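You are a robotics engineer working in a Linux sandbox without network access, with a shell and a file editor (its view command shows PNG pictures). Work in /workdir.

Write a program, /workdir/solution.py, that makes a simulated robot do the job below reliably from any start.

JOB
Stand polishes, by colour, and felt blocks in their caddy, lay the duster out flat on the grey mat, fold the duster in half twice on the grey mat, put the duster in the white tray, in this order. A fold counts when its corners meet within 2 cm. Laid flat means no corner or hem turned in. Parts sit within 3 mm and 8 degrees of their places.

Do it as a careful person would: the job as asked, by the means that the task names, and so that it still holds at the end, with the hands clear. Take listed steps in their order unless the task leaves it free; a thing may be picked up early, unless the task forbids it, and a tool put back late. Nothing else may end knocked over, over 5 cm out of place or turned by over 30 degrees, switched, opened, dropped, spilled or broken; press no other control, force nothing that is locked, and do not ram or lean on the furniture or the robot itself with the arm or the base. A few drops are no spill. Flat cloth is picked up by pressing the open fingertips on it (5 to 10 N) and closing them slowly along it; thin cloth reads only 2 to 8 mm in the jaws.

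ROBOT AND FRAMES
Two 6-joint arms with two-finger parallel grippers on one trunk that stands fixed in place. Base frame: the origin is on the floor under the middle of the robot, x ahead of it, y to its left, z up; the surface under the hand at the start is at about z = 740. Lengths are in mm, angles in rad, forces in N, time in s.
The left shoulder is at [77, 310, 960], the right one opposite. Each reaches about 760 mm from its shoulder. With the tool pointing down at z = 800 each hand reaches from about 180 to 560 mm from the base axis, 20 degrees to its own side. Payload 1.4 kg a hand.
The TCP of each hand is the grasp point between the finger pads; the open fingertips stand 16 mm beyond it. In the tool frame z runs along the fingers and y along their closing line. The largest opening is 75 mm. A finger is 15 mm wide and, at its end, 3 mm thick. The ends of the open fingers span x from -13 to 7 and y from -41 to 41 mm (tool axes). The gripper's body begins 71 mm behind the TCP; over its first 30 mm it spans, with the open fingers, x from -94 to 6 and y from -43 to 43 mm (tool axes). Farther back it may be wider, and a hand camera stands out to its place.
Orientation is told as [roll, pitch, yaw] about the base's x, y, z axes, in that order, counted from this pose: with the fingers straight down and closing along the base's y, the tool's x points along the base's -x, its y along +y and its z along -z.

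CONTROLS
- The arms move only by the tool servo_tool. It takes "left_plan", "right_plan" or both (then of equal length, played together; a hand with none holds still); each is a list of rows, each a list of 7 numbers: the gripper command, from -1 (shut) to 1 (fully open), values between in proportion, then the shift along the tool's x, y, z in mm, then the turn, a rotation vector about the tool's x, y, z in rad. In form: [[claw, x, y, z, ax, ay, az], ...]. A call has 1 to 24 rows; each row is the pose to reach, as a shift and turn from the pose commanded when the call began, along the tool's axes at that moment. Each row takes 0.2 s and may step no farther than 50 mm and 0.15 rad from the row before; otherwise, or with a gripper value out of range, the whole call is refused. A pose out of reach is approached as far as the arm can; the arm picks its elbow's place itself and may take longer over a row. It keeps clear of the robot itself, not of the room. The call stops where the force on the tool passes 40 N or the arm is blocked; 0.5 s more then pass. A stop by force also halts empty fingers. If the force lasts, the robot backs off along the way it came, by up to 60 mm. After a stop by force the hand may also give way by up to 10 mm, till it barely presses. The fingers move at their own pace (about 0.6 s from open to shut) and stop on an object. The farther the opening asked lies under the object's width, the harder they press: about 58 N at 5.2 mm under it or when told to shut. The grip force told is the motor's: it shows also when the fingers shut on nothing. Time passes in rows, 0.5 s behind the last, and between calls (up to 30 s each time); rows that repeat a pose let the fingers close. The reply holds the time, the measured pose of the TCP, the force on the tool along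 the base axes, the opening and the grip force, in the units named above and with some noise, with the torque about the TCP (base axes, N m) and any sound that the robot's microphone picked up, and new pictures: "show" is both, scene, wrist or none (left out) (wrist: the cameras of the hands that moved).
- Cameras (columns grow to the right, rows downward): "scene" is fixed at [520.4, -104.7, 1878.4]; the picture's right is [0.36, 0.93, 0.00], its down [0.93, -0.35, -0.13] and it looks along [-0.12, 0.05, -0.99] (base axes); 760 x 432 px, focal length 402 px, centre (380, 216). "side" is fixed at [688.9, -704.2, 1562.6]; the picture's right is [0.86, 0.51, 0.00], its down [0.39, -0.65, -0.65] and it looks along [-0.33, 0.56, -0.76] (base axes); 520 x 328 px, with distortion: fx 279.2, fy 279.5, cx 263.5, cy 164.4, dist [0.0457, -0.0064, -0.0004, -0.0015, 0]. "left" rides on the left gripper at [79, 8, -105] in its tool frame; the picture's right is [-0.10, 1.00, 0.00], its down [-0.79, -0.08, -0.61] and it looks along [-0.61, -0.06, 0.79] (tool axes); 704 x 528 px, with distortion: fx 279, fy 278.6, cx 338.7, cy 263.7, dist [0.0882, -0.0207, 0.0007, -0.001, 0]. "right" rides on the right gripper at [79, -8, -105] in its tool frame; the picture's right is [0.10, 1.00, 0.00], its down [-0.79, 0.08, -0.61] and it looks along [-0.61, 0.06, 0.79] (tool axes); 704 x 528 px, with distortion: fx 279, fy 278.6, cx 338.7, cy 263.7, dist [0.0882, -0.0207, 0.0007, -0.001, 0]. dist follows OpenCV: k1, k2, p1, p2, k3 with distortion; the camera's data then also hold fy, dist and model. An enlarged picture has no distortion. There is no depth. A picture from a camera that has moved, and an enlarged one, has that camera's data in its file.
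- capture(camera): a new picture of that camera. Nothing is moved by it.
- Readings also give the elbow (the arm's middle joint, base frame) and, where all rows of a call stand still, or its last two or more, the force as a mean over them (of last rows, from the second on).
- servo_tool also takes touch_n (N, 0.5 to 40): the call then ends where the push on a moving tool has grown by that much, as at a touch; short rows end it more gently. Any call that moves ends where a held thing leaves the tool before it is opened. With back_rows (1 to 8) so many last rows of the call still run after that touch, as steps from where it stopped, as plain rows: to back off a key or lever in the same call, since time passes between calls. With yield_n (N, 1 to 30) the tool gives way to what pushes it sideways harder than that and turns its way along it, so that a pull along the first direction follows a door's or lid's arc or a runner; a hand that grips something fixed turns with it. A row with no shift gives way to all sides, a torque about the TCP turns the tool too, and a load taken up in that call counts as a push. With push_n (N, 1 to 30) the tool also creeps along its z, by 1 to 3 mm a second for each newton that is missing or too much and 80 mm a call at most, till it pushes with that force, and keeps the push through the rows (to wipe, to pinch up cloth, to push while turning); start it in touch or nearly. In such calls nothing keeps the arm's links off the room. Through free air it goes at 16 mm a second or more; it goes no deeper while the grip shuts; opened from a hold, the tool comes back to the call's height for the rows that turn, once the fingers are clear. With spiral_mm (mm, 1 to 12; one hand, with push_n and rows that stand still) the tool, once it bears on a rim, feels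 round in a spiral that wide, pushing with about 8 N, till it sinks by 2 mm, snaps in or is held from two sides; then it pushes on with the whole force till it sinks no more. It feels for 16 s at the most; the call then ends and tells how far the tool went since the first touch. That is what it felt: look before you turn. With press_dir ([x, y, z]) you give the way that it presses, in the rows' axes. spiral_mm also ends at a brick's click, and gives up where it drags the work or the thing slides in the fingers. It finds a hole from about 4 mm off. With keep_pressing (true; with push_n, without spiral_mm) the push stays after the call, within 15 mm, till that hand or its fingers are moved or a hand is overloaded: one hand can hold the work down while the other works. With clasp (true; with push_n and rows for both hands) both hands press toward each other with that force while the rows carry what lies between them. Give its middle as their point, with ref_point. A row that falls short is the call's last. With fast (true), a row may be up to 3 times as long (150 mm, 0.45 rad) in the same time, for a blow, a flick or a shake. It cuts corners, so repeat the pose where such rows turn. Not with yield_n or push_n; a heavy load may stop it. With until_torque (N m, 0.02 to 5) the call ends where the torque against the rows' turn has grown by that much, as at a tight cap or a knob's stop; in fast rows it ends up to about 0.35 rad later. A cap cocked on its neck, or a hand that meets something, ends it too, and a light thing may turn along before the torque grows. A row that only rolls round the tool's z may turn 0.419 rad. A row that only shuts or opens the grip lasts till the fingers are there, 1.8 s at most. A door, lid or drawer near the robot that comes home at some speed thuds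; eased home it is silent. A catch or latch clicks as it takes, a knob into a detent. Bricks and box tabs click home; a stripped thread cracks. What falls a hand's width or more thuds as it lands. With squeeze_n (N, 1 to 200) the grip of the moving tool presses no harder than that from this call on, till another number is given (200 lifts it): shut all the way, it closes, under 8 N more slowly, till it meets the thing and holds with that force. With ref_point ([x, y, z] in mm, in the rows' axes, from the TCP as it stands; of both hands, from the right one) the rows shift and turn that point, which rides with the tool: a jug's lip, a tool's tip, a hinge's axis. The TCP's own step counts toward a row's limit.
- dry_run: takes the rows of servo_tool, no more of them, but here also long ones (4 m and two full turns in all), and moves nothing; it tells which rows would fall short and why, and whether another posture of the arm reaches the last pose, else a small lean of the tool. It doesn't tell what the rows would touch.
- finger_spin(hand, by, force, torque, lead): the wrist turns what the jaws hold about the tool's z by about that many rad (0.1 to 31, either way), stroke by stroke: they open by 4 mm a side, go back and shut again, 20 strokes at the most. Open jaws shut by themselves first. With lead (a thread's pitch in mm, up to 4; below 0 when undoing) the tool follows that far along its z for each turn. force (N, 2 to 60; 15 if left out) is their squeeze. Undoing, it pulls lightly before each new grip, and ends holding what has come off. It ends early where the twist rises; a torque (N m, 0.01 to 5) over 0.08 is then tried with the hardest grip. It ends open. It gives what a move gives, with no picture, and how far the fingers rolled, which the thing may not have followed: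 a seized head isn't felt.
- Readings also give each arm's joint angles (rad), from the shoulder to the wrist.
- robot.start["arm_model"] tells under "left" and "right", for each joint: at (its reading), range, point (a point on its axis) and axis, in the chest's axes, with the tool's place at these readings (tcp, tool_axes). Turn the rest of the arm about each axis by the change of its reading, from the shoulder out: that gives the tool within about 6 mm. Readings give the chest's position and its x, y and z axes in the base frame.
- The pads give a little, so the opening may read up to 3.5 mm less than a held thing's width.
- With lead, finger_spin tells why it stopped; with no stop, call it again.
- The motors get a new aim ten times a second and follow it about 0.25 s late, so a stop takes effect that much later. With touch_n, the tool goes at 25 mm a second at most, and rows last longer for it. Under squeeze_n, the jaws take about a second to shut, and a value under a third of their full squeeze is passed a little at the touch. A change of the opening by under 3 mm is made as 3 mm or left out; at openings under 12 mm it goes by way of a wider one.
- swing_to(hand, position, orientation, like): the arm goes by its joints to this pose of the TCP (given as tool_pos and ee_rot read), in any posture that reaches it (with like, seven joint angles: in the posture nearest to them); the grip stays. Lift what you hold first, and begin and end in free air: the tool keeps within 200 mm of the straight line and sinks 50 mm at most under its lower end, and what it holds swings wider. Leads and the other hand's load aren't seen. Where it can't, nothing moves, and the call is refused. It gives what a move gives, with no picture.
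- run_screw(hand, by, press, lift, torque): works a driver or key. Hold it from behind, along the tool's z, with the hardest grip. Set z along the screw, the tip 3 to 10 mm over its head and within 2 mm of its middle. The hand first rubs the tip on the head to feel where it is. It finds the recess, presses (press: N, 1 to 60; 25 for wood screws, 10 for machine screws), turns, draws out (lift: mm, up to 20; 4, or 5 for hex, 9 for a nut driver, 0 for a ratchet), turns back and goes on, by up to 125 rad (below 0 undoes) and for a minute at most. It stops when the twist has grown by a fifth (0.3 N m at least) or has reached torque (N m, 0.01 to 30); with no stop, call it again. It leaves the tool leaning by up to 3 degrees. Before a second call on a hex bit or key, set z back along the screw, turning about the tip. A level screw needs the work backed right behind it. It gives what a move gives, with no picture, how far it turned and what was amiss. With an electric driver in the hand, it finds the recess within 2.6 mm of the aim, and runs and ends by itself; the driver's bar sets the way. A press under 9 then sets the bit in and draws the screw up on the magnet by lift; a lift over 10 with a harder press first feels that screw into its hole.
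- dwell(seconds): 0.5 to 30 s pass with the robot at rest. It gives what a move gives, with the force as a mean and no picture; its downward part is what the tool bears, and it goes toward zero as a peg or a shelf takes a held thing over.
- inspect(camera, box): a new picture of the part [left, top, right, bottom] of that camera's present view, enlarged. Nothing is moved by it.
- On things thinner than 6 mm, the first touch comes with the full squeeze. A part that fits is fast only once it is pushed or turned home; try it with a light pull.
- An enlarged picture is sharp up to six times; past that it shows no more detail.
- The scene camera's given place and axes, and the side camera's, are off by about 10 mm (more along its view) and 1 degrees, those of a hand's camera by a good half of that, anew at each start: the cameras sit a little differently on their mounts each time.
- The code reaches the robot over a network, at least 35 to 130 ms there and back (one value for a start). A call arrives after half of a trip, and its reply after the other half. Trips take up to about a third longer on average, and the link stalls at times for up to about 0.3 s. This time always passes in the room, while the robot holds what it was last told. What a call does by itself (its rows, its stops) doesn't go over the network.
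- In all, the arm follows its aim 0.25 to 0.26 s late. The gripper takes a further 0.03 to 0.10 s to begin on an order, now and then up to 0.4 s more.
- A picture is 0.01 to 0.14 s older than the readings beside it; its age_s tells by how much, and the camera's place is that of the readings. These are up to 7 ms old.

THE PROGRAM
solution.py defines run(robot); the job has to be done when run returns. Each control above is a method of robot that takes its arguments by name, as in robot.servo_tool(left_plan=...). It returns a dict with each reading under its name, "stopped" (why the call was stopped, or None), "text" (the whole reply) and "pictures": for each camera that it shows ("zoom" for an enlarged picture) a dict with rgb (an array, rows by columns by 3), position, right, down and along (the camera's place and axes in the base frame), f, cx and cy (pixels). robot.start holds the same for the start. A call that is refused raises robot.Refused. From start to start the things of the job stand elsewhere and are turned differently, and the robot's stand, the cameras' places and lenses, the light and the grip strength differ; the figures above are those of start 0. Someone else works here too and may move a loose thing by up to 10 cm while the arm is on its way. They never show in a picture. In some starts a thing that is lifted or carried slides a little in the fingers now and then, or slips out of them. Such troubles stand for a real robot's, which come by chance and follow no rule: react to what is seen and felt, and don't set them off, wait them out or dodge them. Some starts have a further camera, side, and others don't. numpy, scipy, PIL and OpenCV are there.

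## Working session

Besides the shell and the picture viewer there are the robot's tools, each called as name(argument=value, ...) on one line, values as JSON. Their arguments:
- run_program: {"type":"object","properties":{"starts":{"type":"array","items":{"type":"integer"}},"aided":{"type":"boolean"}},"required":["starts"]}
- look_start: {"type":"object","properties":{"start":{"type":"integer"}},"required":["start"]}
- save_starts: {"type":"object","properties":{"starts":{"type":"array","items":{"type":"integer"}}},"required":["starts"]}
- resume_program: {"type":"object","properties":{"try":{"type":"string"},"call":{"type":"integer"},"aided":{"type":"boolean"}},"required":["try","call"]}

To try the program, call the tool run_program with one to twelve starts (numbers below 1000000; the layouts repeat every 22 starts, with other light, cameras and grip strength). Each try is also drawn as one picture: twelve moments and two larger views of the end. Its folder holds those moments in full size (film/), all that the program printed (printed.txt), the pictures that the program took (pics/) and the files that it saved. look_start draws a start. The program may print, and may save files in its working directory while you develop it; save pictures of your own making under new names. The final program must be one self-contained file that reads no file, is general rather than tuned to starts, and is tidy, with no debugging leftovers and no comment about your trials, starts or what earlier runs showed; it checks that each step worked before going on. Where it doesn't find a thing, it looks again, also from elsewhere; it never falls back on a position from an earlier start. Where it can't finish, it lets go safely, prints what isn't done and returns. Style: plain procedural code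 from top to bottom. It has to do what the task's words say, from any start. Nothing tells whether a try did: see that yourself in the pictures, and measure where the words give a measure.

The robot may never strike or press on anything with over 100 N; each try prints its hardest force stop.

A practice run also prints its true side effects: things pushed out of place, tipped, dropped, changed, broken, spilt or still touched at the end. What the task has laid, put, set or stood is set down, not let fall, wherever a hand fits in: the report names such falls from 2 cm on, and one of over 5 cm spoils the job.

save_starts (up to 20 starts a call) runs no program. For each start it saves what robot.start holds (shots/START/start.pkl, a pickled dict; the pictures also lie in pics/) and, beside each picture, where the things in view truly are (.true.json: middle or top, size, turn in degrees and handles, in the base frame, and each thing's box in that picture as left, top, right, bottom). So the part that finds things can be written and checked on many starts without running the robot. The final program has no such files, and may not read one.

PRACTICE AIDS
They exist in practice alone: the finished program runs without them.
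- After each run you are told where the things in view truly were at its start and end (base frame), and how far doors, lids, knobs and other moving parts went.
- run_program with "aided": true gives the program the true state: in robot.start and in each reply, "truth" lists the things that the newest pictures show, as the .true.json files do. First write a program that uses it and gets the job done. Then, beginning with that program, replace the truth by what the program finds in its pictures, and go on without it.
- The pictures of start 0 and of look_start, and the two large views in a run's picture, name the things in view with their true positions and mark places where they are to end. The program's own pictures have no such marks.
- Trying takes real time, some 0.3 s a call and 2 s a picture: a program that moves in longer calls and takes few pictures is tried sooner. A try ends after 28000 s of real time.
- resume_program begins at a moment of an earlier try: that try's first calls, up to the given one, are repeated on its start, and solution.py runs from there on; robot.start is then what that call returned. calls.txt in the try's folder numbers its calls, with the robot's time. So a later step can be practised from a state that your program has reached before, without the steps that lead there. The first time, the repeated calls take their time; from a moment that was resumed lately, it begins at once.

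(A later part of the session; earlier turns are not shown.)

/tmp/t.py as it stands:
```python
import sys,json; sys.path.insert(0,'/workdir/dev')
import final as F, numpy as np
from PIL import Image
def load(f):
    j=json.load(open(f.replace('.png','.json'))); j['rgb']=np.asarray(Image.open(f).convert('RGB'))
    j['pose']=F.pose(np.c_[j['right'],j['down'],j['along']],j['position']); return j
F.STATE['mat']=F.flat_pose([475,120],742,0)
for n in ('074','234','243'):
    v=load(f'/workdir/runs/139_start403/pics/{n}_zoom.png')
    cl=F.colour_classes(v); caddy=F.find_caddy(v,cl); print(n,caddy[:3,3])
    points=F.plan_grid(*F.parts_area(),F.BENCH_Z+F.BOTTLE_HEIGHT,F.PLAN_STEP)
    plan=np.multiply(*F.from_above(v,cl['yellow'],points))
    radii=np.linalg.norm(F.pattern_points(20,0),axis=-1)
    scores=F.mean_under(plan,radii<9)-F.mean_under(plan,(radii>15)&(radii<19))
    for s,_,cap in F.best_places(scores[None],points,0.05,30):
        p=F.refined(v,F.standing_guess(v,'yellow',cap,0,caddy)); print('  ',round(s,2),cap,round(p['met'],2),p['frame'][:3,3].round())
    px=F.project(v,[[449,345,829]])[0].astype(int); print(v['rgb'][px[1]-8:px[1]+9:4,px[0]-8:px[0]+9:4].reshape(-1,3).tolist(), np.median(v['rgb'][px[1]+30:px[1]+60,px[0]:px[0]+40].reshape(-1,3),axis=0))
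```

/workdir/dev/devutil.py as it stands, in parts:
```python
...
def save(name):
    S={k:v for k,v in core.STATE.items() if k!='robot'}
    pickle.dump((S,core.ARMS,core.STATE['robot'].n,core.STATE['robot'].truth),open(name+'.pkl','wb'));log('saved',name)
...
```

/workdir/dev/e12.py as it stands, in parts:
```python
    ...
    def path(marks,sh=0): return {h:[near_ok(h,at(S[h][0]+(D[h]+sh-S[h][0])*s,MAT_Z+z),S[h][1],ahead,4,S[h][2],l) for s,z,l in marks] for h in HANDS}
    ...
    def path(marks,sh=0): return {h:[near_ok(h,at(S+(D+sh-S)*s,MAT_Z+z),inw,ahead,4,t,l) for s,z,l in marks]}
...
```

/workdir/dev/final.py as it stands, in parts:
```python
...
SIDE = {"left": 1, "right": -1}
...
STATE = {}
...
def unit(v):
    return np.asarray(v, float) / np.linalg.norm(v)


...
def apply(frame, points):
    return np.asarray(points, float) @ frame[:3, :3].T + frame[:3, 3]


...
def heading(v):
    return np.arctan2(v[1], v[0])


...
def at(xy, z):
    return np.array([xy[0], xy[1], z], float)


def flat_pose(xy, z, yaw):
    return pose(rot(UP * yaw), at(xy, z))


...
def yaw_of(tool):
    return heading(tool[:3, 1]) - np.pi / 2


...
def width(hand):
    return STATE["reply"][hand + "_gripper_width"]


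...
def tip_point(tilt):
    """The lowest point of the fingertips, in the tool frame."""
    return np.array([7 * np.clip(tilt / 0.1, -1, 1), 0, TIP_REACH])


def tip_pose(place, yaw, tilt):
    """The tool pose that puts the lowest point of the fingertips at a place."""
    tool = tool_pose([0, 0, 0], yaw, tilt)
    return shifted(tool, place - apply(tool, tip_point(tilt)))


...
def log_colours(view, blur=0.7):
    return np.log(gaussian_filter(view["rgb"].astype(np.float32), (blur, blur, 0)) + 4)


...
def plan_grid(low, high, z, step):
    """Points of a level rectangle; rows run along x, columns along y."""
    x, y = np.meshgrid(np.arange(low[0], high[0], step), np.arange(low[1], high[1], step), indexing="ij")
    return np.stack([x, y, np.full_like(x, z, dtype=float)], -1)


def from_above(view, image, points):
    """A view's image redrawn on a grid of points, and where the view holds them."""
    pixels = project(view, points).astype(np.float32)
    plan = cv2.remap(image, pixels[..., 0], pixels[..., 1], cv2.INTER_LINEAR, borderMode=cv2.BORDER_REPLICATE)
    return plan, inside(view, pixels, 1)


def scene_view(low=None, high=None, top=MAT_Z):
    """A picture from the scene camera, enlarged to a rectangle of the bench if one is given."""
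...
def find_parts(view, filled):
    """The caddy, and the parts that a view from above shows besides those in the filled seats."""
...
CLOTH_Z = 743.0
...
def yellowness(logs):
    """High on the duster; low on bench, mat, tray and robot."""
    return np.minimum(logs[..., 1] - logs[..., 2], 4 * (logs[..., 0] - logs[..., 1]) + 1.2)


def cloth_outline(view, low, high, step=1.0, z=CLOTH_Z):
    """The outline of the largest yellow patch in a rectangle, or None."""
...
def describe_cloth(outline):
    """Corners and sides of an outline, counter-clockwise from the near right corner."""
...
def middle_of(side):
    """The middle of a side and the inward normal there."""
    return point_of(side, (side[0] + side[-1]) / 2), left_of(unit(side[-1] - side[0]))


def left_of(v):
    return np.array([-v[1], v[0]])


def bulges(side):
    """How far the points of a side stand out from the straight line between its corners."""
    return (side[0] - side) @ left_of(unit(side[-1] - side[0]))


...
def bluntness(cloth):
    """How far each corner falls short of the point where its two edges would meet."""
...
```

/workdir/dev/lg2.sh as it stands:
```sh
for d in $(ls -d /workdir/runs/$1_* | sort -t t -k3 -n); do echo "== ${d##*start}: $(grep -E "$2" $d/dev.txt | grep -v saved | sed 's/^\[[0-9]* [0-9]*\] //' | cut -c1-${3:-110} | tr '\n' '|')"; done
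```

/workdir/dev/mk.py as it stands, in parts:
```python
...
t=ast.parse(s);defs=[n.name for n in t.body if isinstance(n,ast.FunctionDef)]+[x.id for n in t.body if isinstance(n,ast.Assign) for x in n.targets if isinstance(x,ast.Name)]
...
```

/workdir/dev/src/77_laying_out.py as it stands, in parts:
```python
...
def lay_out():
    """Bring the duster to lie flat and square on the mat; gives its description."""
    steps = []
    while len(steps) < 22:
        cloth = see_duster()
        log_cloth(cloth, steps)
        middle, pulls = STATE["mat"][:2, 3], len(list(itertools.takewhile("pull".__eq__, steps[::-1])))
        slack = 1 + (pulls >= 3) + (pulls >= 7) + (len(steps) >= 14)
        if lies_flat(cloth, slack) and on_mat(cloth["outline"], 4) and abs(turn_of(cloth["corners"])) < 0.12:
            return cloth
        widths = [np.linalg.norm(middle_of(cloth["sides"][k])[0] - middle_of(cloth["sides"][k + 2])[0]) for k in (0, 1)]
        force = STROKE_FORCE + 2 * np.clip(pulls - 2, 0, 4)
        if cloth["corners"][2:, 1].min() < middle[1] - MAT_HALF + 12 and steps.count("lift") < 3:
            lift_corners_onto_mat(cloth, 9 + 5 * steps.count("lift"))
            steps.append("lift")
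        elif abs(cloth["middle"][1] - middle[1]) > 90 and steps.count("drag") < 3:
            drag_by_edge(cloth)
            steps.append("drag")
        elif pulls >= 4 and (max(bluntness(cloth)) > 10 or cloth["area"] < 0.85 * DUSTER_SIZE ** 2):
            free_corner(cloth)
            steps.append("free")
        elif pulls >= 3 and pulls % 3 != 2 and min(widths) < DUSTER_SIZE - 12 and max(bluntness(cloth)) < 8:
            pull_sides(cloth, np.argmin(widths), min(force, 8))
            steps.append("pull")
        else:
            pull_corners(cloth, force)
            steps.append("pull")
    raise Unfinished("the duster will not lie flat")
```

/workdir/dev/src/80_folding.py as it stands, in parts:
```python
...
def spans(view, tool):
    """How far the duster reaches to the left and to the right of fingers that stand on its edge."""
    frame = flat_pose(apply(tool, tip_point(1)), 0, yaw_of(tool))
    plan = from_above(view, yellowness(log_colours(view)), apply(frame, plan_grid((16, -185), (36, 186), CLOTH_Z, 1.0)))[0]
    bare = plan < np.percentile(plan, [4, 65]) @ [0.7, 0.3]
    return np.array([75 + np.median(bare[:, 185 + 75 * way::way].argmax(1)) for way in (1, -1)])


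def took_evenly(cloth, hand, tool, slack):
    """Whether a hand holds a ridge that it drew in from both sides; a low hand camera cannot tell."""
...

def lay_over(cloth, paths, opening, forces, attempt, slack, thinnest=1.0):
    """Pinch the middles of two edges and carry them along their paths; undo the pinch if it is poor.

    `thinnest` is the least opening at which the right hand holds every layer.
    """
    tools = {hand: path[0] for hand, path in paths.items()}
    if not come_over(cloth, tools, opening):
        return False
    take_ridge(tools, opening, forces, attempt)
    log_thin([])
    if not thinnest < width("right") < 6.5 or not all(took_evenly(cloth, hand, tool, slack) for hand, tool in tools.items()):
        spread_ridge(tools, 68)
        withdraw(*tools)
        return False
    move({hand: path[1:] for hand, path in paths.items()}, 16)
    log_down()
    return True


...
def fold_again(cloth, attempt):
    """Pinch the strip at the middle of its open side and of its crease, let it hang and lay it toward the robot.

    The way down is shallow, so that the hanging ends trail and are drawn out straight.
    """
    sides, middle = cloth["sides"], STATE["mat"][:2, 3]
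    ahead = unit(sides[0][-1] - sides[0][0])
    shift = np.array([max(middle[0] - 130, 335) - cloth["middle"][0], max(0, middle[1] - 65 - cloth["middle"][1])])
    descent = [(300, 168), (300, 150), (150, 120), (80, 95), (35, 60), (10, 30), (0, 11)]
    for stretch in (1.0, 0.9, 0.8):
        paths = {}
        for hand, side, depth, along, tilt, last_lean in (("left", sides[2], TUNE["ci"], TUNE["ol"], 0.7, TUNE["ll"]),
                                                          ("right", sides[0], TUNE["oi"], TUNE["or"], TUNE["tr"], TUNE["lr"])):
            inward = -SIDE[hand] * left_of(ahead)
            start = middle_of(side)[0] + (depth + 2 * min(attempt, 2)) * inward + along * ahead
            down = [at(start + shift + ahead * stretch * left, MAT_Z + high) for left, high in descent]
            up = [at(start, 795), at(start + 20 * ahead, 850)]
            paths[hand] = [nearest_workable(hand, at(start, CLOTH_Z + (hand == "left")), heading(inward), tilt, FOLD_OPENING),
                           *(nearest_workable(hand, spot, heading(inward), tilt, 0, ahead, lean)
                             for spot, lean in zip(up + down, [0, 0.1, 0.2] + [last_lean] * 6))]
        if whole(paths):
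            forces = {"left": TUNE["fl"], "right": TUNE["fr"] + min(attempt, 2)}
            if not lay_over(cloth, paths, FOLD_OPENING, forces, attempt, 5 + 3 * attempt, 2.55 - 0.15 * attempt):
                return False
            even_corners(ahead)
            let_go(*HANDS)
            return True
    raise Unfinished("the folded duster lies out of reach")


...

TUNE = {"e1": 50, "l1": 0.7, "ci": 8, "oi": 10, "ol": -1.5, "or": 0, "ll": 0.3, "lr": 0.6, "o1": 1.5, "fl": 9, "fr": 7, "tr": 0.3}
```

```bash
cd /workdir/dev; grep -n "def rel3" -A5 e1*.py | head -12; grep -n "IX *=\|IX\[" e1*.py | head -5; grep -n "def log_step" -A4 e1*.py | head; grep -n "def log_taken" -A4 e1*.py | head -8; for r in 130 131 132 133 134 135 136; do sh lg2.sh $r "\] (VAR|TB0|F2|TR |STEP|TAKEN|RIM)" 60 2>/dev/null | sed 's/box.*|/|/' | cut -c1-250; echo "-- $r"; done
```

```text
e15.py:2:def rel3(A,e=None):
e15.py-3-    e=(tb() if e is None else e)[IX][:,:2];return ' '.join('%d,%d'%tuple(x) for x in I((e-e[0])[1:]@A))+' =%.0f'%spread()
e15.py-4-def strip():
e15.py-5-    d=see_duster();c0=corners()[IX][:,:2];ax=unit(d['sides'][0][-1]-d['sides'][0][0]);A=np.array([ax,left_of(ax)]).T;REC['A']=A
e15.py-6-    return d,ax,A,I(np.array([c0[1]-c0[0],c0[3]-c0[2]])@A)
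e15.py-7-def holds(d,ax,ci=6,oi=11,ol=-1.5,o_r=1,tr=.3):
e16.py:2:def log_step(step,low):
e16.py-3-    e=corners()[IX][:,:2];log('S',I(step),'BN TN BF TF'.split()[np.linalg.norm(e-low,axis=1).argmin()],rel3(REC['A'],corners()),*(['W',REC.pop('Wd')] if 'Wd' in REC else []))
e16.py-4-    REC['r0']=read_pose('right')[:2,3]
e16.py-5-def log_pull(back): log('pulled',I((read_pose('right')[:2,3]-REC['r0'])@REC['A'])[0],rel3(REC['A']))
e16.py-6-core.log_step=log_step;core.log_pull=log_pull
e10.py:5:def log_taken(cloth,taken):
e10.py-6-    e=tb();t={h:apply(where(h),[7,0,16]) for h in taken};tr={}
e10.py-7-    for h in taken:
e10.py-8-        y=where(h)[:2,1];l=(e[:,:2]-t[h][:2]);k=np.argsort(np.abs(l@left_of(y)))
e10.py-9-        tr[h]=sorted(I(l[k[:2]]@y))[::-1] if cloth['area']>7e4 else I(l[IX]@y) if h=='right' else ''
--
e14.py:63:def log_taken(cloth,taken):
e14.py-64-    e=corners()
== 221: TB0 [[1, -3], [-11, 3]]|F2 -44,-31 -11,-26 -22,-12 =54|RIM -35,-40 -4,-28 -17,-16 =53|TR -34,-37 -7,-27 -17,-19 =50 |
== 227: TB0 [[-4, -3], [-13, 2]]|F2 -21,-5 2,12 0,34 =44|RIM -21,-4 1,13 -2,35 =44|TR -20,-5 0,12 -17,25 =30 |
== 228: TB0 [[7, 0], [-10, 7]]|F2 -28,16 2,-14 8,7 =42|RIM 15,29 -14,-3 7,-7 =44|TR 119,-24 -11,-3 86,52 =132 |
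== 231: 
== 232: TB0 [[-3, 0], [-13, 3]]|F2 4,24 0,-1 -12,25 =29|RIM 2,20 -1,-1 -14,23 =27|TR 5,20 -3,0 -33,13 =39 |
== 233: TB0 [[-4, -5], [-6, 2]]|TB0 [[4, -5], [5, 13]]|TB0 [[5, -7], [5, 6]]|F2 -1,-14 6,-5 2,-5 =14|RIM -8,-18 5,2 3,4 =24|TR -6,-16 3,5 -9,3 =23 |
== 234: TB0 [[2, -2], [-14, 5]]|F2 1,25 -3,21 -2,38 =38|RIM 1,24 -2,21 -1,38 =38|TR -2,20 -4,20 -21,28 =35 |
== 235: TB0 [[0, -1], [-13, 3]]|F2 -8,25 -1,34 -14,39 =42|RIM -3,27 2,34 -11,39 =41|TR -4,22 -12,32 -28,43 =51 |
== 236: TB0 [[1, -4], [-10, 4]]|TB0 [[0, -4], [3, 18]]|F2 -1,18 5,13 0,18 =18|RIM -3,18 4,17 -2,23 =24|TR -4,15 2,17 -9,18 =20 |
== 237: TB0 [[-2, -2], [-9, 2]]|TB0 [[-5, 1], [-2, 10]]|F2 -6,-3 -3,-40 -12,-31 =40|
== 238: TB0 [[-6, -1], [-5, -3]]|F2 -8,-149 68,4 6,-111 =170|
== 239: TB0 [[-2, -4], [-9, 1]]|F2 2,4 -5,5 -19,1 =21|RIM 2,1 -3,5 -17,4 =19|TR -2,-3 0,7 -15,6 =17 |
-- 130
== 220: VAR {'oi': 5}|
== 222: VAR {'oi': 8}|TB0 [[-4, -4], [-3, 0]]|F2 -6,-11 3,-4 -3,-11 =13|RIM -4,-12 4,-3 -1,-9 =13|TR -7,-13 5,-3 -2,-7 =16 |
== 223: VAR {'pin': 0, 'adv': 10, 'rub': 0.8, 'oi': 5}|
== 224: VAR {'oi': 11}|TB0 [[-4, -1], [-4, 0]]|TB0 [[-1, -4], [-1, 1]]|F2 -8,-1 2,2 -7,1 =11|RIM -8,-2 2,3 -6,3 =11|TR -8,-3 1,8 -11,9 =14 |
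== 226: VAR {'oi': 5}|
== 227: VAR {'pin': 0, 'adv': 10, 'rub': 0.8, 'oi': 8}|
== 229: VAR {'oi': 8}|TB0 [[-5, -6], [-4, 2]]|TB0 [[1, -9], [2, 2]]|F2 -3,6 4,6 -3,-6 =14|RIM -3,1 2,11 -5,1 =12|TR -6,-2 2,12 -12,6 =16 |
== 230: VAR {'oi': 5}|
== 231: VAR {'oi': 11}|
== 233: VAR {'pin': 0, 'adv': 10, 'rub': 0.8, 'oi': 11}|TB0 [[-4, -6], [-5, 2]]|TB0 [[-1, -6], [-1, 6]]|F2 -10,-19 7,-21 -2,-19 =22|RIM -10,-19 6,-21 0,-18 =22|TR -8,-19 5,-15 -9,-17 =20 |
== 236: VAR {'oi': 8}|TB0 [[-4, -1], [-4, 1]]|F2 -4,-7 4,1 -1,-2 =11|RIM -3,-9 3,2 -1,-1 =12|TR -3,-9 5,2 0,3 =14 |
== 238: VAR {'oi': 11}|TB0 [[-5, -7], [-3, -4]]|F2 -3,-12 8,2 -1,0 =18|RIM 1,-14 6,4 -4,-5 =19|TR -17,-18 7,9 8,11 =38 |
-- 131
== 220: [- 0] VAR {'oi': 8}|
== 230: [- 0] VAR {'oi': 6}|TB0 [[-4, -5], [-3, 1]]|F2 -13,-13 2,-7 -6,-12 =18|RIM -11,-16 4,-7 -2,-13 =19|TR -13,-15 1,-3 -5,-9 =20 |
== 231: [- 0] VAR {'oi': 8}|
== 233: [- 0] VAR {'oi': 6}|TB0 [[-5, -3], [-5, 1]]|F2 -7,-13 4,-22 2,-12 =22|RIM -6,-16 6,-21 3,-12 =21|TR -4,-15 6,-27 5,-19 =27 |
== 238: [- 0] VAR {'oi': 8}|TB0 [[-7, -5], [-7, -2]]|TB0 [[-7, -6], [-4, 2]]|F2 -31,-143 64,49 -71,-155 =245|
== 240: [- 0] VAR {'oi': 6}|TB0 [[-2, -22], [-1, -2]]|F2 -7,-19 2,-11 -4,-15 =21|RIM -1,-22 5,-10 2,-15 =22|TR -4,-22 5,-8 1,-12 =22 |
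== 241: [- 0] VAR {'oi': 8}|TB0 [[-4, -5], [-4, 0]]|F2 -7,-13 3,-4 -2,-6 =15|RIM -5,-15 3,-4 -1,-6 =16|TR -7,-15 2,-1 -2,1 =16 |
== 245: [- 0] VAR {'oi': 8}|
== 247: [- 0] VAR {'oi': 8}|TB0 [[-2, -6], [-3, 1]]|TB0 [[3, -7], [4, 1]]|F2 -7,-3 4,-16 -3,-19 =19|RIM -6,-6 4,-11 -1,-11 =12|TR -8,-6 3,-2 -12,-9 =17 |
== 248: [- 0] VAR {'oi': 8}|TB0 [[-3, -5], [-4, -1]]|F2 -4,-12 7,7 -2,10 =22|RIM -4,-15 5,9 -2,9 =25|TR -3,-15 5,9 -5,7 =25 |
== 249: [- 0] VAR {'oi': 6}|
== 257: [- 0] VAR {'oi': 8}|TB0 [[-2, -3], [-2, 3]]|F2 -6,-12 5,1 -2,-3 =17|RIM -3,-13 5,1 1,-1 =17|TR -6,-13 4,2 -7,4 =19 |
-- 132
== 220: [- 0] VAR {'trial': 0}|TB0 [[-3, -10], [-4, 0]]|
== 231: [- 0] VAR {'trial': 1}|TB0 [[-4, -5], [-4, 0]]|
== 238: [- 0] VAR {'trial': 1}|TB0 [[-5, -5], [-6, 2]]|
== 245: [- 0] VAR {'trial': 1}|TB0 [[-4, -4], [-4, 1]]|
== 249: [- 0] VAR {'trial': 1}|TB0 [[-2, -6], [-3, 0]]|
== 265: [- 0] VAR {'trial': 0}|TB0 [[-4, -6], [-3, 2]]|
== 266: [- 0] VAR {'trial': 0}|TB0 [[-2, -4], [-2, 1]]|
== 268: [- 0] VAR {'trial': 0}|TB0 [[-3, -5], [-3, 1]]|
== 272: [- 0] VAR {'trial': 1}|TB0 [[-9, -5], [-7, 1]]|
== 273: [- 0] VAR {'trial': 1}|TB0 [[-4, -9], [-3, 0]]|
== 276: [- 0] VAR {'trial': 1}|TB0 [[-5, -4], [-4, 0]]|
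== 278: [- 0] VAR {'trial': 1}|TB0 [[-3, -5], [-4, -1]]|
-- 133
== 231: [- 0] VAR {'trial': 0}|
== 233: [- 0] VAR {'trial': 0}|TB0 [[-2, -3], [-3, -1]]|F2 -4,-11 6,0 -10,-4 =16|RIM -6,-16 5,2 -2,2 =22|TR -6,-16 6,3 -1,2 =22 |
== 240: [- 0] VAR {'trial': 0}|
== 245: [- 0] VAR {'trial': 1}|TB0 [[-4, -9], [-4, 1]]|TB0 [[-3, -6], [-1, 1]]|F2 0,-5 5,3 3,9 =14|RIM 1,-6 4,6 3,11 =17|TR -1,-10 1,7 -10,7 =19 |
== 248: [- 0] VAR {'trial': 0}|TB0 [[-4, -6], [-5, 1]]|F2 -2,2 -2,0 -2,5 =5|RIM -2,1 -3,-2 -4,4 =6|TR -1,0 -3,-1 -11,1 =11 |
== 249: [- 0] VAR {'trial': 0}|TB0 [[-3, -4], [-2, 0]]|F2 -4,-12 4,0 -4,-5 =15|RIM -3,-13 4,0 -1,-4 =15|TR -5,-13 1,2 -1,0 =16 |
== 268: [- 0] VAR {'trial': 1}|TB0 [[-4, -5], [-3, -2]]|TB0 [[-1, -6], [-1, -2]]|F2 -7,-14 3,-1 -6,-8 =16|RIM -5,-16 3,-1 -5,-7 =17|TR -6,-17 3,1 -5,-1 =21 |
== 272: [- 0] VAR {'trial': 1}|TB0 [[-6, -8], [-4, 1]]|TB0 [[3, -6], [4, 1]]|TB0 [[0, -13], [0, 0]]|F2 -1,-7 5,1 -2,-10 =13|RIM -2,-8 4,1 -3,-9 =12|TR -4,-9 4,1 -7,-5 =13 |
== 273: [- 0] VAR {'trial': 0}|TB0 [[-4, -8], [-1, 2]]|F2 -1,4 2,0 -1,2 =5|RIM -1,2 1,-1 -1,-1 =4|TR -3,0 2,0 -3,2 =5 |
== 280: [- 0] VAR {'trial': 1}|TB0 [[-3, -4], [-2, 2]]|TB0 [[-3, -6], [0, 0]]|F2 -1,-8 6,2 1,-4 =13|RIM -2,-11 5,2 2,-3 =15|TR -2,-11 2,1 -9,-4 =12 |
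== 281: [- 0] VAR {'trial': 1}|TB0 [[1, -8], [-1, 2]]|TB0 [[1, -9], [1, 1]]|F2 -10,-13 4,-9 0,-16 =16|RIM -10,-13 2,-6 -2,-14 =16|
== 283: [- 0] VAR {'trial': 1}|TB0 [[-5, -9], [-5, -1]]|TB0 [[-2, -6], [0, 0]]|F2 -9,-5 1,-9 -8,-13 =15|RIM -9,-4 1,-6 -3,-8 =10|TR -8,-4 0,-5 -9,-14 =16 |
-- 134
== 233: 
-- 135
== 231: TB0 [[-2, -5], [-1, 1]]|F2 -3,-10 2,-6 -2,-9 =10|RIM -4,-13 2,-1 -1,-3 =14|TR -7,-13 2,2 1,3 =18 |
== 233: TB0 [[-1, -4], [-3, 1]]|F2 -6,0 4,1 -2,-4 =10|RIM -6,-1 3,5 -2,0 =11|TR -4,-3 4,4 1,5 =11 |
== 238: 
== 240: TB0 [[-3, -8], [-5, -1]]|F2 20,-158 89,24 14,-149 =195|
== 281: TB0 [[-3, -5], [-4, 0]]|F2 -3,-21 2,-17 -2,-14 =22|RIM -5,-22 3,-16 -1,-14 =22|
== 287: TB0 [[-2, -6], [-3, -1]]|F2 -6,5 5,-10 -2,-11 =19|RIM -7,1 3,-8 1,-7 =14|TR -12,-13 3,-6 -3,-7 =18 |
== 288: TB0 [[-3, -8], [-5, 3]]|F2 -4,-12 0,-7 -6,-4 =13|RIM -3,-15 1,-8 -4,-4 =15|TR -5,-15 0,-6 -7,-3 =16 |
== 291: TB0 [[1, -5], [-2, 2]]|F2 -5,-10 5,-2 1,-6 =13|RIM -4,-11 4,0 1,-5 =14|TR -5,-13 1,-1 -14,-9 =17 |
== 296: TB0 [[-2, -5], [-3, 1]]|F2 2,1 -1,-16 -1,-13 =17|RIM 2,1 -4,-14 -2,-12 =17|TR 1,-1 -6,-13 -18,-13 =23 |
== 298: TB0 [[1, -14], [0, -1]]|F2 -2,-9 2,-15 -5,-25 =25|RIM -3,-10 2,-15 -5,-25 =25|TR -3,-12 0,-15 -10,-22 =24 |
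== 300: TB0 [[-2, -3], [-3, 0]]|F2 -7,-13 3,-11 -3,-15 =15|RIM -6,-14 4,-10 -1,-14 =16|TR -8,-14 1,-9 -8,-14 =17 |
== 307: TB0 [[-6, -8], [-4, 0]]|F2 -4,-1 3,17 -9,1 =20|RIM -5,-3 5,18 -8,6 =23|TR 0,-5 2,19 -14,7 =25 |
-- 136
```

```bash
cd /workdir/dev; cp final.py v139.py; cat > /tmp/e.py <<'EOF'
import sys; sys.path.insert(0,'/workdir/dev')
def sub(f,a,b):
    s=open(f).read(); assert s.count(a)==1,(a,s.count(a)); open(f,'w').write(s.replace(a,b))
f='src/80_folding.py'
sub(f,'def lay_over(cloth, paths, opening, forces, attempt, slack, thinnest=1.0):','''def end_marks(view, tool):
    """Like spans, but searched from the outside in, for a view in which the hand hides the middle."""
    frame = flat_pose(apply(tool, tip_point(1)), 0, yaw_of(tool))
    plan, seen = from_above(view, yellowness(log_colours(view)), apply(frame, plan_grid((6, -175), (26, 176), CLOTH_Z, 1.0)))
    covered = seen & (plan > max(0.55, 0.5 * np.percentile(plan, 90)))
    return np.array([175 - np.median(covered[:, ::way].argmax(1)) if covered.any() else 0 for way in (-1, 1)])


def pinch_skew(cloth, tools):
    """How much the hands drew in from opposite ends, which turns one half against the other; 0 if an end is hidden."""
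    view = scene_view(cloth["outline"].min(0) - 20, cloth["outline"].max(0) + 20)
    taken = np.array([end_marks(cloth["view"], tool) - end_marks(view, tool) for tool in tools.values()])
    return abs(taken.sum(0) @ [1, -1]) if taken.max() < 45 else 0


def lay_over(cloth, paths, opening, forces, attempt, slack, thinnest=1.0, most_skew=None):''')
sub(f,'''    if not thinnest < width("right") < 6.5 or not all(took_evenly(cloth, hand, tool, slack) for hand, tool in tools.items()):
''','''    held = thinnest < width("right") < 6.5 and all(took_evenly(cloth, hand, tool, slack) for hand, tool in tools.items())
    if not held or (most_skew and pinch_skew(cloth, tools) > most_skew):
''')
sub(f,'5 + 3 * attempt, 2.55 - 0.15 * attempt):','5 + 3 * attempt, 2.55 - 0.15 * attempt,\n                            9 + attempt ** 2):')
sub(f,'"ol": -1.5','"ol": -0.5')
sub('src/77_laying_out.py','elif pulls >= 4 and (max(bluntness(cloth)) > 10 or','elif pulls >= 4 and (max(bluntness(cloth)) > (10 if pulls >= 9 else 20) or')
EOF
python3 /tmp/e.py; python3 mk.py
cat > /tmp/t3.py <<'EOF'
exec(open('/tmp/t.py').read().split("F.STATE['mat']")[0])
from PIL import ImageDraw
W=Image.new('RGB',(1600,1200))
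L=[(401,404,408),(402,353,357),(404,363,368),(405,340,344),(406,324,328),(407,396,400),(408,694,699),(409,396,400),(410,326,330),(411,357,361)]
for i,(s,a,b) in enumerate(L):
    v=load(f'/workdir/runs/139_start{s}/pics/{a}_zoom.png'); w=load(f'/workdir/runs/139_start{s}/pics/{b}_scene.png')
    c=F.describe_cloth(F.cloth_outline(v,np.array([200,-300]),np.array([700,350])))
    ahead=F.unit(c['sides'][0][-1]-c['sides'][0][0]); out=[]
    for hand,side,d in (('left',c['sides'][2],8),('right',c['sides'][0],10)):
        inward=-F.SIDE[hand]*F.left_of(ahead); t=F.tip_pose(F.at(F.middle_of(side)[0]+d*inward,743),F.heading(inward),0.5)
        out+=[F.end_marks(v,t),F.spans(v,t),F.end_marks(w,t)]
    print(s,*out)
    im=F.from_above(w,w['rgb'].astype(np.float32),F.plan_grid(c['middle']-[200,200],c['middle']+[200,200],743,1))[0]
    W.paste(Image.fromarray(im.clip(0,255).astype(np.uint8)),((i%4)*400,(i//4)*400))
W.save('/tmp/m4.png')
v=load('/workdir/runs/139_start403/pics/234_zoom.png'); F.STATE['mat']=F.flat_pose([475,120],742,0)
print([(p['kind'],round(p['met'],2),p['frame'][:3,3].round()) for p in F.find_parts(v,[])[1]])
v=load('/workdir/runs/139_start400/pics/339_zoom.png')
for n in (293,308,322,339):
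    c=F.describe_cloth(F.cloth_outline(load(f'/workdir/runs/139_start400/pics/{n}_zoom.png'),np.array([200,-300]),np.array([700,350]))); print(n,np.round(F.bluntness(c)),round(c['area']/9e4,3),[np.abs(F.bulges(s)).max().round() for s in c['sides']])
EOF
python3 /tmp/t3.py
```

```text
2343 lines; dup set() unused [] undefined set()
401 [149.5 146. ] [152. 148.] [148.5 146. ] [146.  151.5] [147. 153.] [146. 150.]
402 [147. 148.] [149. 149.] [147. 144.] [150. 141.] [152.5 142. ] [145. 141.]
404 [150. 154.] [152. 156.] [148. 153.] [149. 152.] [150. 154.] [ 149. -124.]
405 [149. 150.] [151. 152.] [148. 151.] [149. 149.] [150. 150.] [-63.5 148. ]
406 [150. 150.] [152. 152.] [149. 149.] [147. 149.] [149. 151.] [146. 148.]
407 [150. 151.] [152. 152.] [149. 149.] [148. 150.] [150. 151.] [147. 149.]
408 [151. 150.] [154. 154.] [149. 150.] [150.  152.5] [153. 155.] [150. 150.]
409 [148. 145.] [150. 147.] [146. 146.] [147. 147.] [148. 148.] [-33. 145.]
410 [148. 150.] [150. 152.] [146. 151.] [148. 150.] [149. 151.] [149. -40.]
411 [146. 148.] [148.5 149. ] [146. 147.] [147. 147.] [149. 149.] [146.5 147. ]
[('red', np.float64(0.85), array([619., 562., 748.])), ('yellow', np.float64(0.96), array([459., 340., 740.])), ('green', np.float64(0.78), array([587., 463., 748.])), ('felt', np.float64(0.87), array([559., 381., 748.])), ('felt', np.float64(0.81), array([572., 419., 748.]))]
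293 [0. 2. 3. 1.] 0.953 [np.float64(12.0), np.float64(10.0), np.float64(17.0), np.float64(8.0)]
308 [1. 1. 4. 1.] 0.958 [np.float64(12.0), np.float64(7.0), np.float64(17.0), np.float64(8.0)]
322 [1. 1. 9. 0.] 0.958 [np.float64(11.0), np.float64(8.0), np.float64(16.0), np.float64(8.0)]
339 [ 0.  2. 15.  1.] 0.956 [np.float64(11.0), np.float64(9.0), np.float64(16.0), np.float64(8.0)]
```

View /tmp/m4.png

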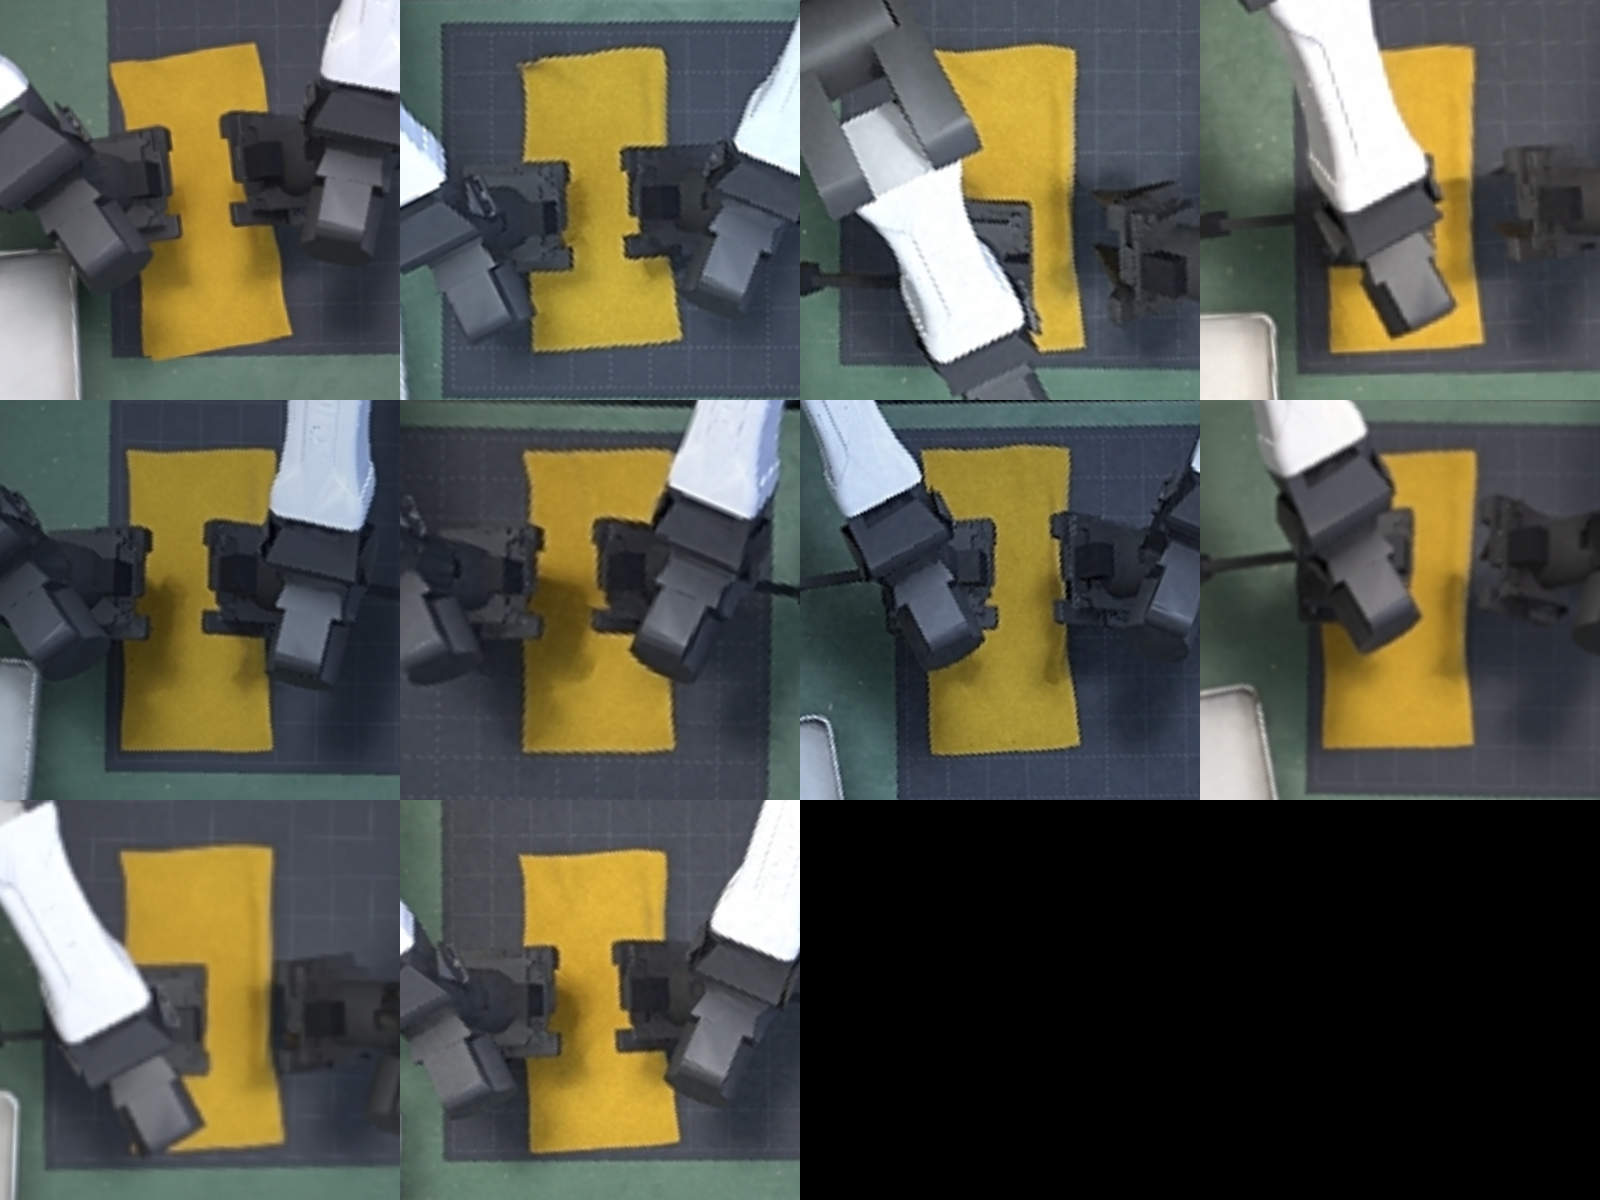

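```bash
cd /workdir/dev; cat > /tmp/e.py <<'EOF'
def sub(f,a,b):
    s=open(f).read(); assert s.count(a)==1,(a,s.count(a)); open(f,'w').write(s.replace(a,b))
f='src/80_folding.py'
sub(f,'''    """How much the hands drew in from opposite ends, which turns one half against the other; 0 if an end is hidden."""''',
'''    """How much the hands drew in from opposite ends, which turns one half against the other.

    A hand counts as even where an arm hides an end of its edge.
    """''')
sub(f,'''    return abs(taken.sum(0) @ [1, -1]) if taken.max() < 45 else 0''','''    return abs(taken[taken.max(1) < 45].sum(0) @ [1, -1])''')
EOF
python3 /tmp/e.py; python3 mk.py; python3 - <<'EOF'
exec(open('/tmp/t.py').read().split("F.STATE['mat']")[0])
for s,a,b in [(401,404,408),(404,363,368),(405,340,344)]:
    v=load(f'/workdir/runs/139_start{s}/pics/{a}_zoom.png'); w=load(f'/workdir/runs/139_start{s}/pics/{b}_scene.png')
    c=dict(F.describe_cloth(F.cloth_outline(v,np.array([200,-300]),np.array([700,350]))),view=v)
    ahead=F.unit(c['sides'][0][-1]-c['sides'][0][0]); T={}
    for hand,side,d in (('left',c['sides'][2],8),('right',c['sides'][0],10)):
        inward=-F.SIDE[hand]*F.left_of(ahead); T[hand]=F.tip_pose(F.at(F.middle_of(side)[0]+d*inward,743),F.heading(inward),0.5)
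    F.scene_view=lambda *a:w
    print(F.pinch_skew(c,T))
EOF
grep -n "def lay_over" -A20 ../solution.py
```

```text
2346 lines; dup set() unused [] undefined set()
0.5
1.0
2.0
1962:def lay_over(cloth, paths, opening, forces, attempt, slack, thinnest=1.0, most_skew=None):
1963-    """Pinch the middles of two edges and carry them along their paths; undo the pinch if it is poor.
1964-
1965-    `thinnest` is the least opening at which the right hand holds every layer.
1966-    """
1967-    tools = {hand: path[0] for hand, path in paths.items()}
1968-    if not come_over(cloth, tools, opening):
1969-        return False
1970-    take_ridge(tools, opening, forces, attempt)
1971-    held = thinnest < width("right") < 6.5 and all(took_evenly(cloth, hand, tool, slack) for hand, tool in tools.items())
1972-    if not held or (most_skew and pinch_skew(cloth, tools) > most_skew):
1973-        spread_ridge(tools, 68)
1974-        withdraw(*tools)
1975-        return False
1976-    move({hand: path[1:] for hand, path in paths.items()}, 16)
1977-    return True
1978-
1979-
1980-def fold_once(cloth, attempt):
1981-    """Pinch both ends of the middle line, let the halves hang together and lay them down.
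1982-
```

run_program(starts=[412,413,414,415,416,417])

```text
start 412: the program ran to its end; ended at 742 s after 418 calls; force stops 0; side effects: none; picture: runs/140_start412/film.png
truly, at the start (base frame, mm): polish caddy middle [532.0, 384.0, 757.0], turned -87.0 degrees; coarse polish middle [416.0, 338.0, 786.0], turned 100.0 degrees; medium polish middle [412.0, 267.0, 786.0], turned 71.0 degrees; fine polish middle [465.0, 550.0, 786.0], turned 46.0 degrees; felt block middle [344.0, 400.0, 772.0], turned -5.0 degrees; felt block middle [249.0, 352.0, 772.0], turned 44.0 degrees; duster middle [346.0, -309.0, 741.0], its own corners [[185.0, -161.0, 726.0], [198.0, -463.0, 741.0], [502.0, -451.0, 741.0], [484.0, -150.0, 746.0]], 100% lying open; grey mat top [425.0, 20.0, 742.0], turned -90.0 degrees; white tray top [610.0, -291.0, 744.0], turned -83.0 degrees; tray middle [610.0, -291.0, 752.0], turned -83.0 degrees
truly, at the end (base frame, mm): polish caddy middle [532.0, 384.0, 757.0], turned -87.0 degrees; coarse polish middle [527.0, 475.0, 794.0], turned 177.0 degrees; medium polish middle [530.0, 424.0, 794.0], turned 89.0 degrees; fine polish middle [533.0, 372.0, 794.0], turned -56.0 degrees; felt block middle [537.0, 286.0, 780.0], turned -87.0 degrees; felt block middle [535.0, 325.0, 780.0], turned 92.0 degrees; duster middle [605.0, -301.0, 752.0], its own corners [[668.0, -236.0, 745.0], [671.0, -223.0, 748.0], [671.0, -221.0, 746.0], [661.0, -225.0, 745.0]], 25% lying open; grey mat top [425.0, 20.0, 742.0], turned -90.0 degrees; white tray top [610.0, -291.0, 744.0], turned -83.0 degrees
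Done: the caddy is stocked and the duster lies in the tray, folded twice.

start 413: the program ran to its end; ended at 795 s after 466 calls; force stops 0; side effects: none; picture: runs/140_start413/film.png
truly, at the start (base frame, mm): polish caddy middle [547.0, 505.0, 757.0], turned -78.0 degrees; coarse polish middle [371.0, 515.0, 786.0], turned 88.0 degrees; medium polish middle [374.0, 378.0, 786.0], turned -178.0 degrees; fine polish middle [378.0, 587.0, 786.0], turned -29.0 degrees; felt block middle [310.0, 519.0, 772.0], turned -108.0 degrees; felt block middle [445.0, 428.0, 772.0], turned -136.0 degrees; duster middle [393.0, -177.0, 740.0], its own corners [[241.0, -16.0, 735.0], [237.0, -318.0, 727.0], [537.0, -331.0, 741.0], [543.0, -30.0, 742.0]], 100% lying open; grey mat top [475.0, 170.0, 742.0], turned -90.0 degrees; white tray top [660.0, -178.0, 744.0], turned -83.0 degrees
truly, at the end (base frame, mm): polish caddy middle [544.0, 505.0, 757.0], turned -77.0 degrees; coarse polish middle [524.0, 594.0, 794.0], turned 39.0 degrees; medium polish middle [535.0, 543.0, 794.0], turned -165.0 degrees; fine polish middle [548.0, 492.0, 794.0], turned -1.0 degrees; felt block middle [559.0, 448.0, 780.0], turned -77.0 degrees; felt block middle [567.0, 409.0, 780.0], turned -77.0 degrees; duster middle [659.0, -175.0, 749.0], its own corners [[726.0, -101.0, 745.0], [721.0, -95.0, 748.0], [712.0, -82.0, 746.0], [704.0, -90.0, 745.0]], 28% lying open; grey mat top [475.0, 170.0, 742.0], turned -90.0 degrees; white tray top [660.0, -178.0, 744.0], turned -83.0 degrees
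Done: the caddy is stocked and the duster lies in the tray, folded twice.

start 414: the program ran to its end; ended at 1284 s after 695 calls; force stops 0; side effects: none; picture: runs/140_start414/film.png
truly, at the start (base frame, mm): polish caddy middle [598.0, 387.0, 757.0], turned -85.0 degrees; coarse polish middle [466.0, 411.0, 786.0], turned -77.0 degrees; medium polish middle [405.0, 300.0, 786.0], turned 83.0 degrees; fine polish middle [352.0, 486.0, 786.0], turned -5.0 degrees; felt block middle [362.0, 367.0, 772.0], turned 119.0 degrees; felt block middle [344.0, 255.0, 772.0], turned -66.0 degrees; duster middle [389.0, -354.0, 740.0], its own corners [[240.0, -191.0, 733.0], [240.0, -492.0, 715.0], [530.0, -511.0, 741.0], [542.0, -209.0, 742.0]], 100% lying open; grey mat top [475.0, 20.0, 742.0], turned -90.0 degrees; white tray top [656.0, -315.0, 744.0], turned -89.0 degrees
truly, at the end (base frame, mm): polish caddy middle [595.0, 388.0, 757.0], turned -86.0 degrees; coarse polish middle [589.0, 479.0, 794.0], turned -133.0 degrees; medium polish middle [592.0, 427.0, 794.0], turned 102.0 degrees; fine polish middle [596.0, 375.0, 794.0], turned 29.0 degrees; felt block middle [602.0, 291.0, 780.0], turned 95.0 degrees; felt block middle [599.0, 330.0, 780.0], turned -85.0 degrees; duster middle [663.0, -302.0, 750.0], its own corners [[756.0, -246.0, 745.0], [731.0, -232.0, 746.0], [734.0, -240.0, 745.0], [716.0, -218.0, 745.0]], 27% lying open; grey mat top [475.0, 20.0, 742.0], turned -90.0 degrees; white tray top [656.0, -315.0, 744.0], turned -89.0 degrees
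Done: the caddy is stocked and the duster lies in the tray, folded twice.

start 415: the program ran to its end; ended at 745 s after 415 calls; force stops 0; side effects: none; picture: runs/140_start415/film.png
truly, at the start (base frame, mm): polish caddy middle [536.0, 440.0, 757.0], turned -100.0 degrees; coarse polish middle [416.0, 419.0, 786.0], turned -70.0 degrees; medium polish middle [410.0, 290.0, 786.0], turned -78.0 degrees; fine polish middle [418.0, 546.0, 786.0], turned -127.0 degrees; felt block middle [356.0, 362.0, 772.0], turned 137.0 degrees; felt block middle [311.0, 279.0, 774.0], turned -159.0 degrees; duster middle [394.0, -258.0, 741.0], its own corners [[240.0, -99.0, 734.0], [238.0, -402.0, 732.0], [540.0, -410.0, 741.0], [542.0, -108.0, 746.0]], 100% lying open; grey mat top [475.0, 70.0, 742.0], turned -90.0 degrees; white tray top [653.0, -279.0, 744.0], turned -94.0 degrees
truly, at the end (base frame, mm): polish caddy middle [535.0, 440.0, 757.0], turned -100.0 degrees; coarse polish middle [550.0, 530.0, 794.0], turned -20.0 degrees; medium polish middle [542.0, 479.0, 794.0], turned -58.0 degrees; fine polish middle [533.0, 427.0, 794.0], turned -77.0 degrees; felt block middle [526.0, 383.0, 780.0], turned 81.0 degrees; felt block middle [518.0, 344.0, 780.0], turned 80.0 degrees; duster middle [651.0, -284.0, 750.0], its own corners [[730.0, -225.0, 745.0], [728.0, -223.0, 750.0], [724.0, -210.0, 747.0], [719.0, -213.0, 746.0]], 26% lying open; grey mat top [475.0, 70.0, 742.0], turned -90.0 degrees; white tray top [653.0, -279.0, 744.0], turned -94.0 degrees
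Done: the caddy is stocked and the duster lies in the tray, folded twice.

start 416: the program ran to its end; ended at 1218 s after 664 calls; force stops 0; side effects: none; picture: runs/140_start416/film.png
truly, at the start (base frame, mm): polish caddy middle [510.0, 441.0, 757.0], turned 81.0 degrees; coarse polish middle [333.0, 326.0, 786.0], turned -57.0 degrees; medium polish middle [416.0, 314.0, 786.0], turned -75.0 degrees; fine polish middle [377.0, 472.0, 786.0], turned -98.0 degrees; felt block middle [301.0, 494.0, 772.0], turned 177.0 degrees; felt block middle [365.0, 392.0, 772.0], turned -94.0 degrees; duster middle [405.0, -280.0, 750.0], its own corners [[315.0, -150.0, 741.0], [282.0, -356.0, 741.0], [477.0, -402.0, 741.0], [502.0, -167.0, 741.0]], 52% lying open; grey mat top [475.0, 70.0, 742.0], turned -90.0 degrees; white tray top [665.0, -265.0, 744.0], turned -79.0 degrees; tray middle [665.0, -265.0, 752.0], turned -79.0 degrees
truly, at the end (base frame, mm): polish caddy middle [509.0, 440.0, 757.0], turned 81.0 degrees; coarse polish middle [495.0, 351.0, 794.0], turned -6.0 degrees; medium polish middle [503.0, 402.0, 794.0], turned -67.0 degrees; fine polish middle [511.0, 453.0, 794.0], turned -62.0 degrees; felt block middle [519.0, 499.0, 780.0], turned -99.0 degrees; felt block middle [524.0, 537.0, 780.0], turned -99.0 degrees; duster middle [661.0, -262.0, 750.0], its own corners [[720.0, -179.0, 747.0], [715.0, -179.0, 749.0], [706.0, -171.0, 748.0], [704.0, -173.0, 746.0]], 26% lying open; grey mat top [475.0, 70.0, 742.0], turned -90.0 degrees; white tray top [665.0, -265.0, 744.0], turned -79.0 degrees
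Done: the caddy is stocked and the duster lies in the tray, folded twice.

start 417: the program ran to its end; ended at 732 s after 411 calls; force stops 0; side effects: none; picture: runs/140_start417/film.png
truly, at the start (base frame, mm): polish caddy middle [594.0, 418.0, 757.0], turned -104.0 degrees; coarse polish middle [464.0, 419.0, 786.0], turned 169.0 degrees; medium polish middle [420.0, 329.0, 786.0], turned 76.0 degrees; fine polish middle [451.0, 487.0, 786.0], turned 2.0 degrees; felt block middle [331.0, 392.0, 772.0], turned 52.0 degrees; felt block middle [325.0, 323.0, 772.0], turned 74.0 degrees; duster middle [389.0, -311.0, 741.0], its own corners [[238.0, -152.0, 730.0], [238.0, -452.0, 721.0], [534.0, -463.0, 741.0], [536.0, -165.0, 753.0]], 100% lying open; grey mat top [475.0, 70.0, 742.0], turned -90.0 degrees; white tray top [662.0, -274.0, 744.0], turned -72.0 degrees
truly, at the end (base frame, mm): polish caddy middle [594.0, 418.0, 757.0], turned -104.0 degrees; coarse polish middle [616.0, 506.0, 794.0], turned -145.0 degrees; medium polish middle [603.0, 456.0, 794.0], turned 92.0 degrees; fine polish middle [590.0, 405.0, 794.0], turned 33.0 degrees; felt block middle [570.0, 323.0, 780.0], turned 76.0 degrees; felt block middle [579.0, 361.0, 780.0], turned 76.0 degrees; duster middle [658.0, -273.0, 749.0], its own corners [[712.0, -182.0, 745.0], [701.0, -181.0, 748.0], [701.0, -181.0, 746.0], [694.0, -183.0, 745.0]], 27% lying open; grey mat top [475.0, 70.0, 742.0], turned -90.0 degrees; white tray top [662.0, -274.0, 744.0], turned -72.0 degrees
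Done: the caddy is stocked and the duster lies in the tray, folded twice.
```

```bash
cd /workdir; cmp solution.py dev/final.py && echo same; grep -nE "^import|^from|open\(|TUNE|truth|log\(|log_[a-z]+\(|imwrite|pickle" solution.py | grep -v "log_colours\|np.log(" | head -20; grep -n "print(" solution.py; python3 - <<'EOF'
import numpy as np
C={408:[[742,-186,745],[752,-199,750],[743,-175,745],[746,-189,746]],409:[[711,-110,745],[727,-114,747],[719,-103,745],[699,-108,747]],410:[[711,-246,745],[700,-255,749],[699,-238,748],[695,-240,747]],411:[[722,-251,745],[714,-254,750],[715,-244,749],[722,-246,747]],412:[[668,-236,745],[671,-223,748],[671,-221,746],[661,-225,745]],413:[[726,-101,745],[721,-95,748],[712,-82,746],[704,-90,745]],414:[[756,-246,745],[731,-232,746],[734,-240,745],[716,-218,745]],415:[[730,-225,745],[728,-223,750],[724,-210,747],[719,-213,746]],416:[[720,-179,747],[715,-179,749],[706,-171,748],[704,-173,746]],417:[[712,-182,745],[701,-181,748],[701,-181,746],[694,-183,745]]}
for k,c in C.items():
    c=np.array(c,float); print(k, round(np.linalg.norm(c[:,None]-c,axis=-1).max(),1))
EOF
```

```text
same
8:import itertools
9:import re
11:import cv2
12:import numpy as np
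13:from scipy.ndimage import gaussian_filter, map_coordinates, minimum_filter1d
14:from scipy.optimize import least_squares
15:from scipy.signal import fftconvolve
16:from scipy.spatial.transform import Rotation
2343:            print(f"Stopped: {trouble}. Not done: {'; '.join(name for name, _ in steps[done:])}.")
2346:    print("Done: the caddy is stocked and the duster lies in the tray, folded twice.")
408 26.1
409 28.6
410 17.2
411 11.7
412 15.3
413 24.6
414 48.8
415 16.3
416 17.1
417 18.0
```

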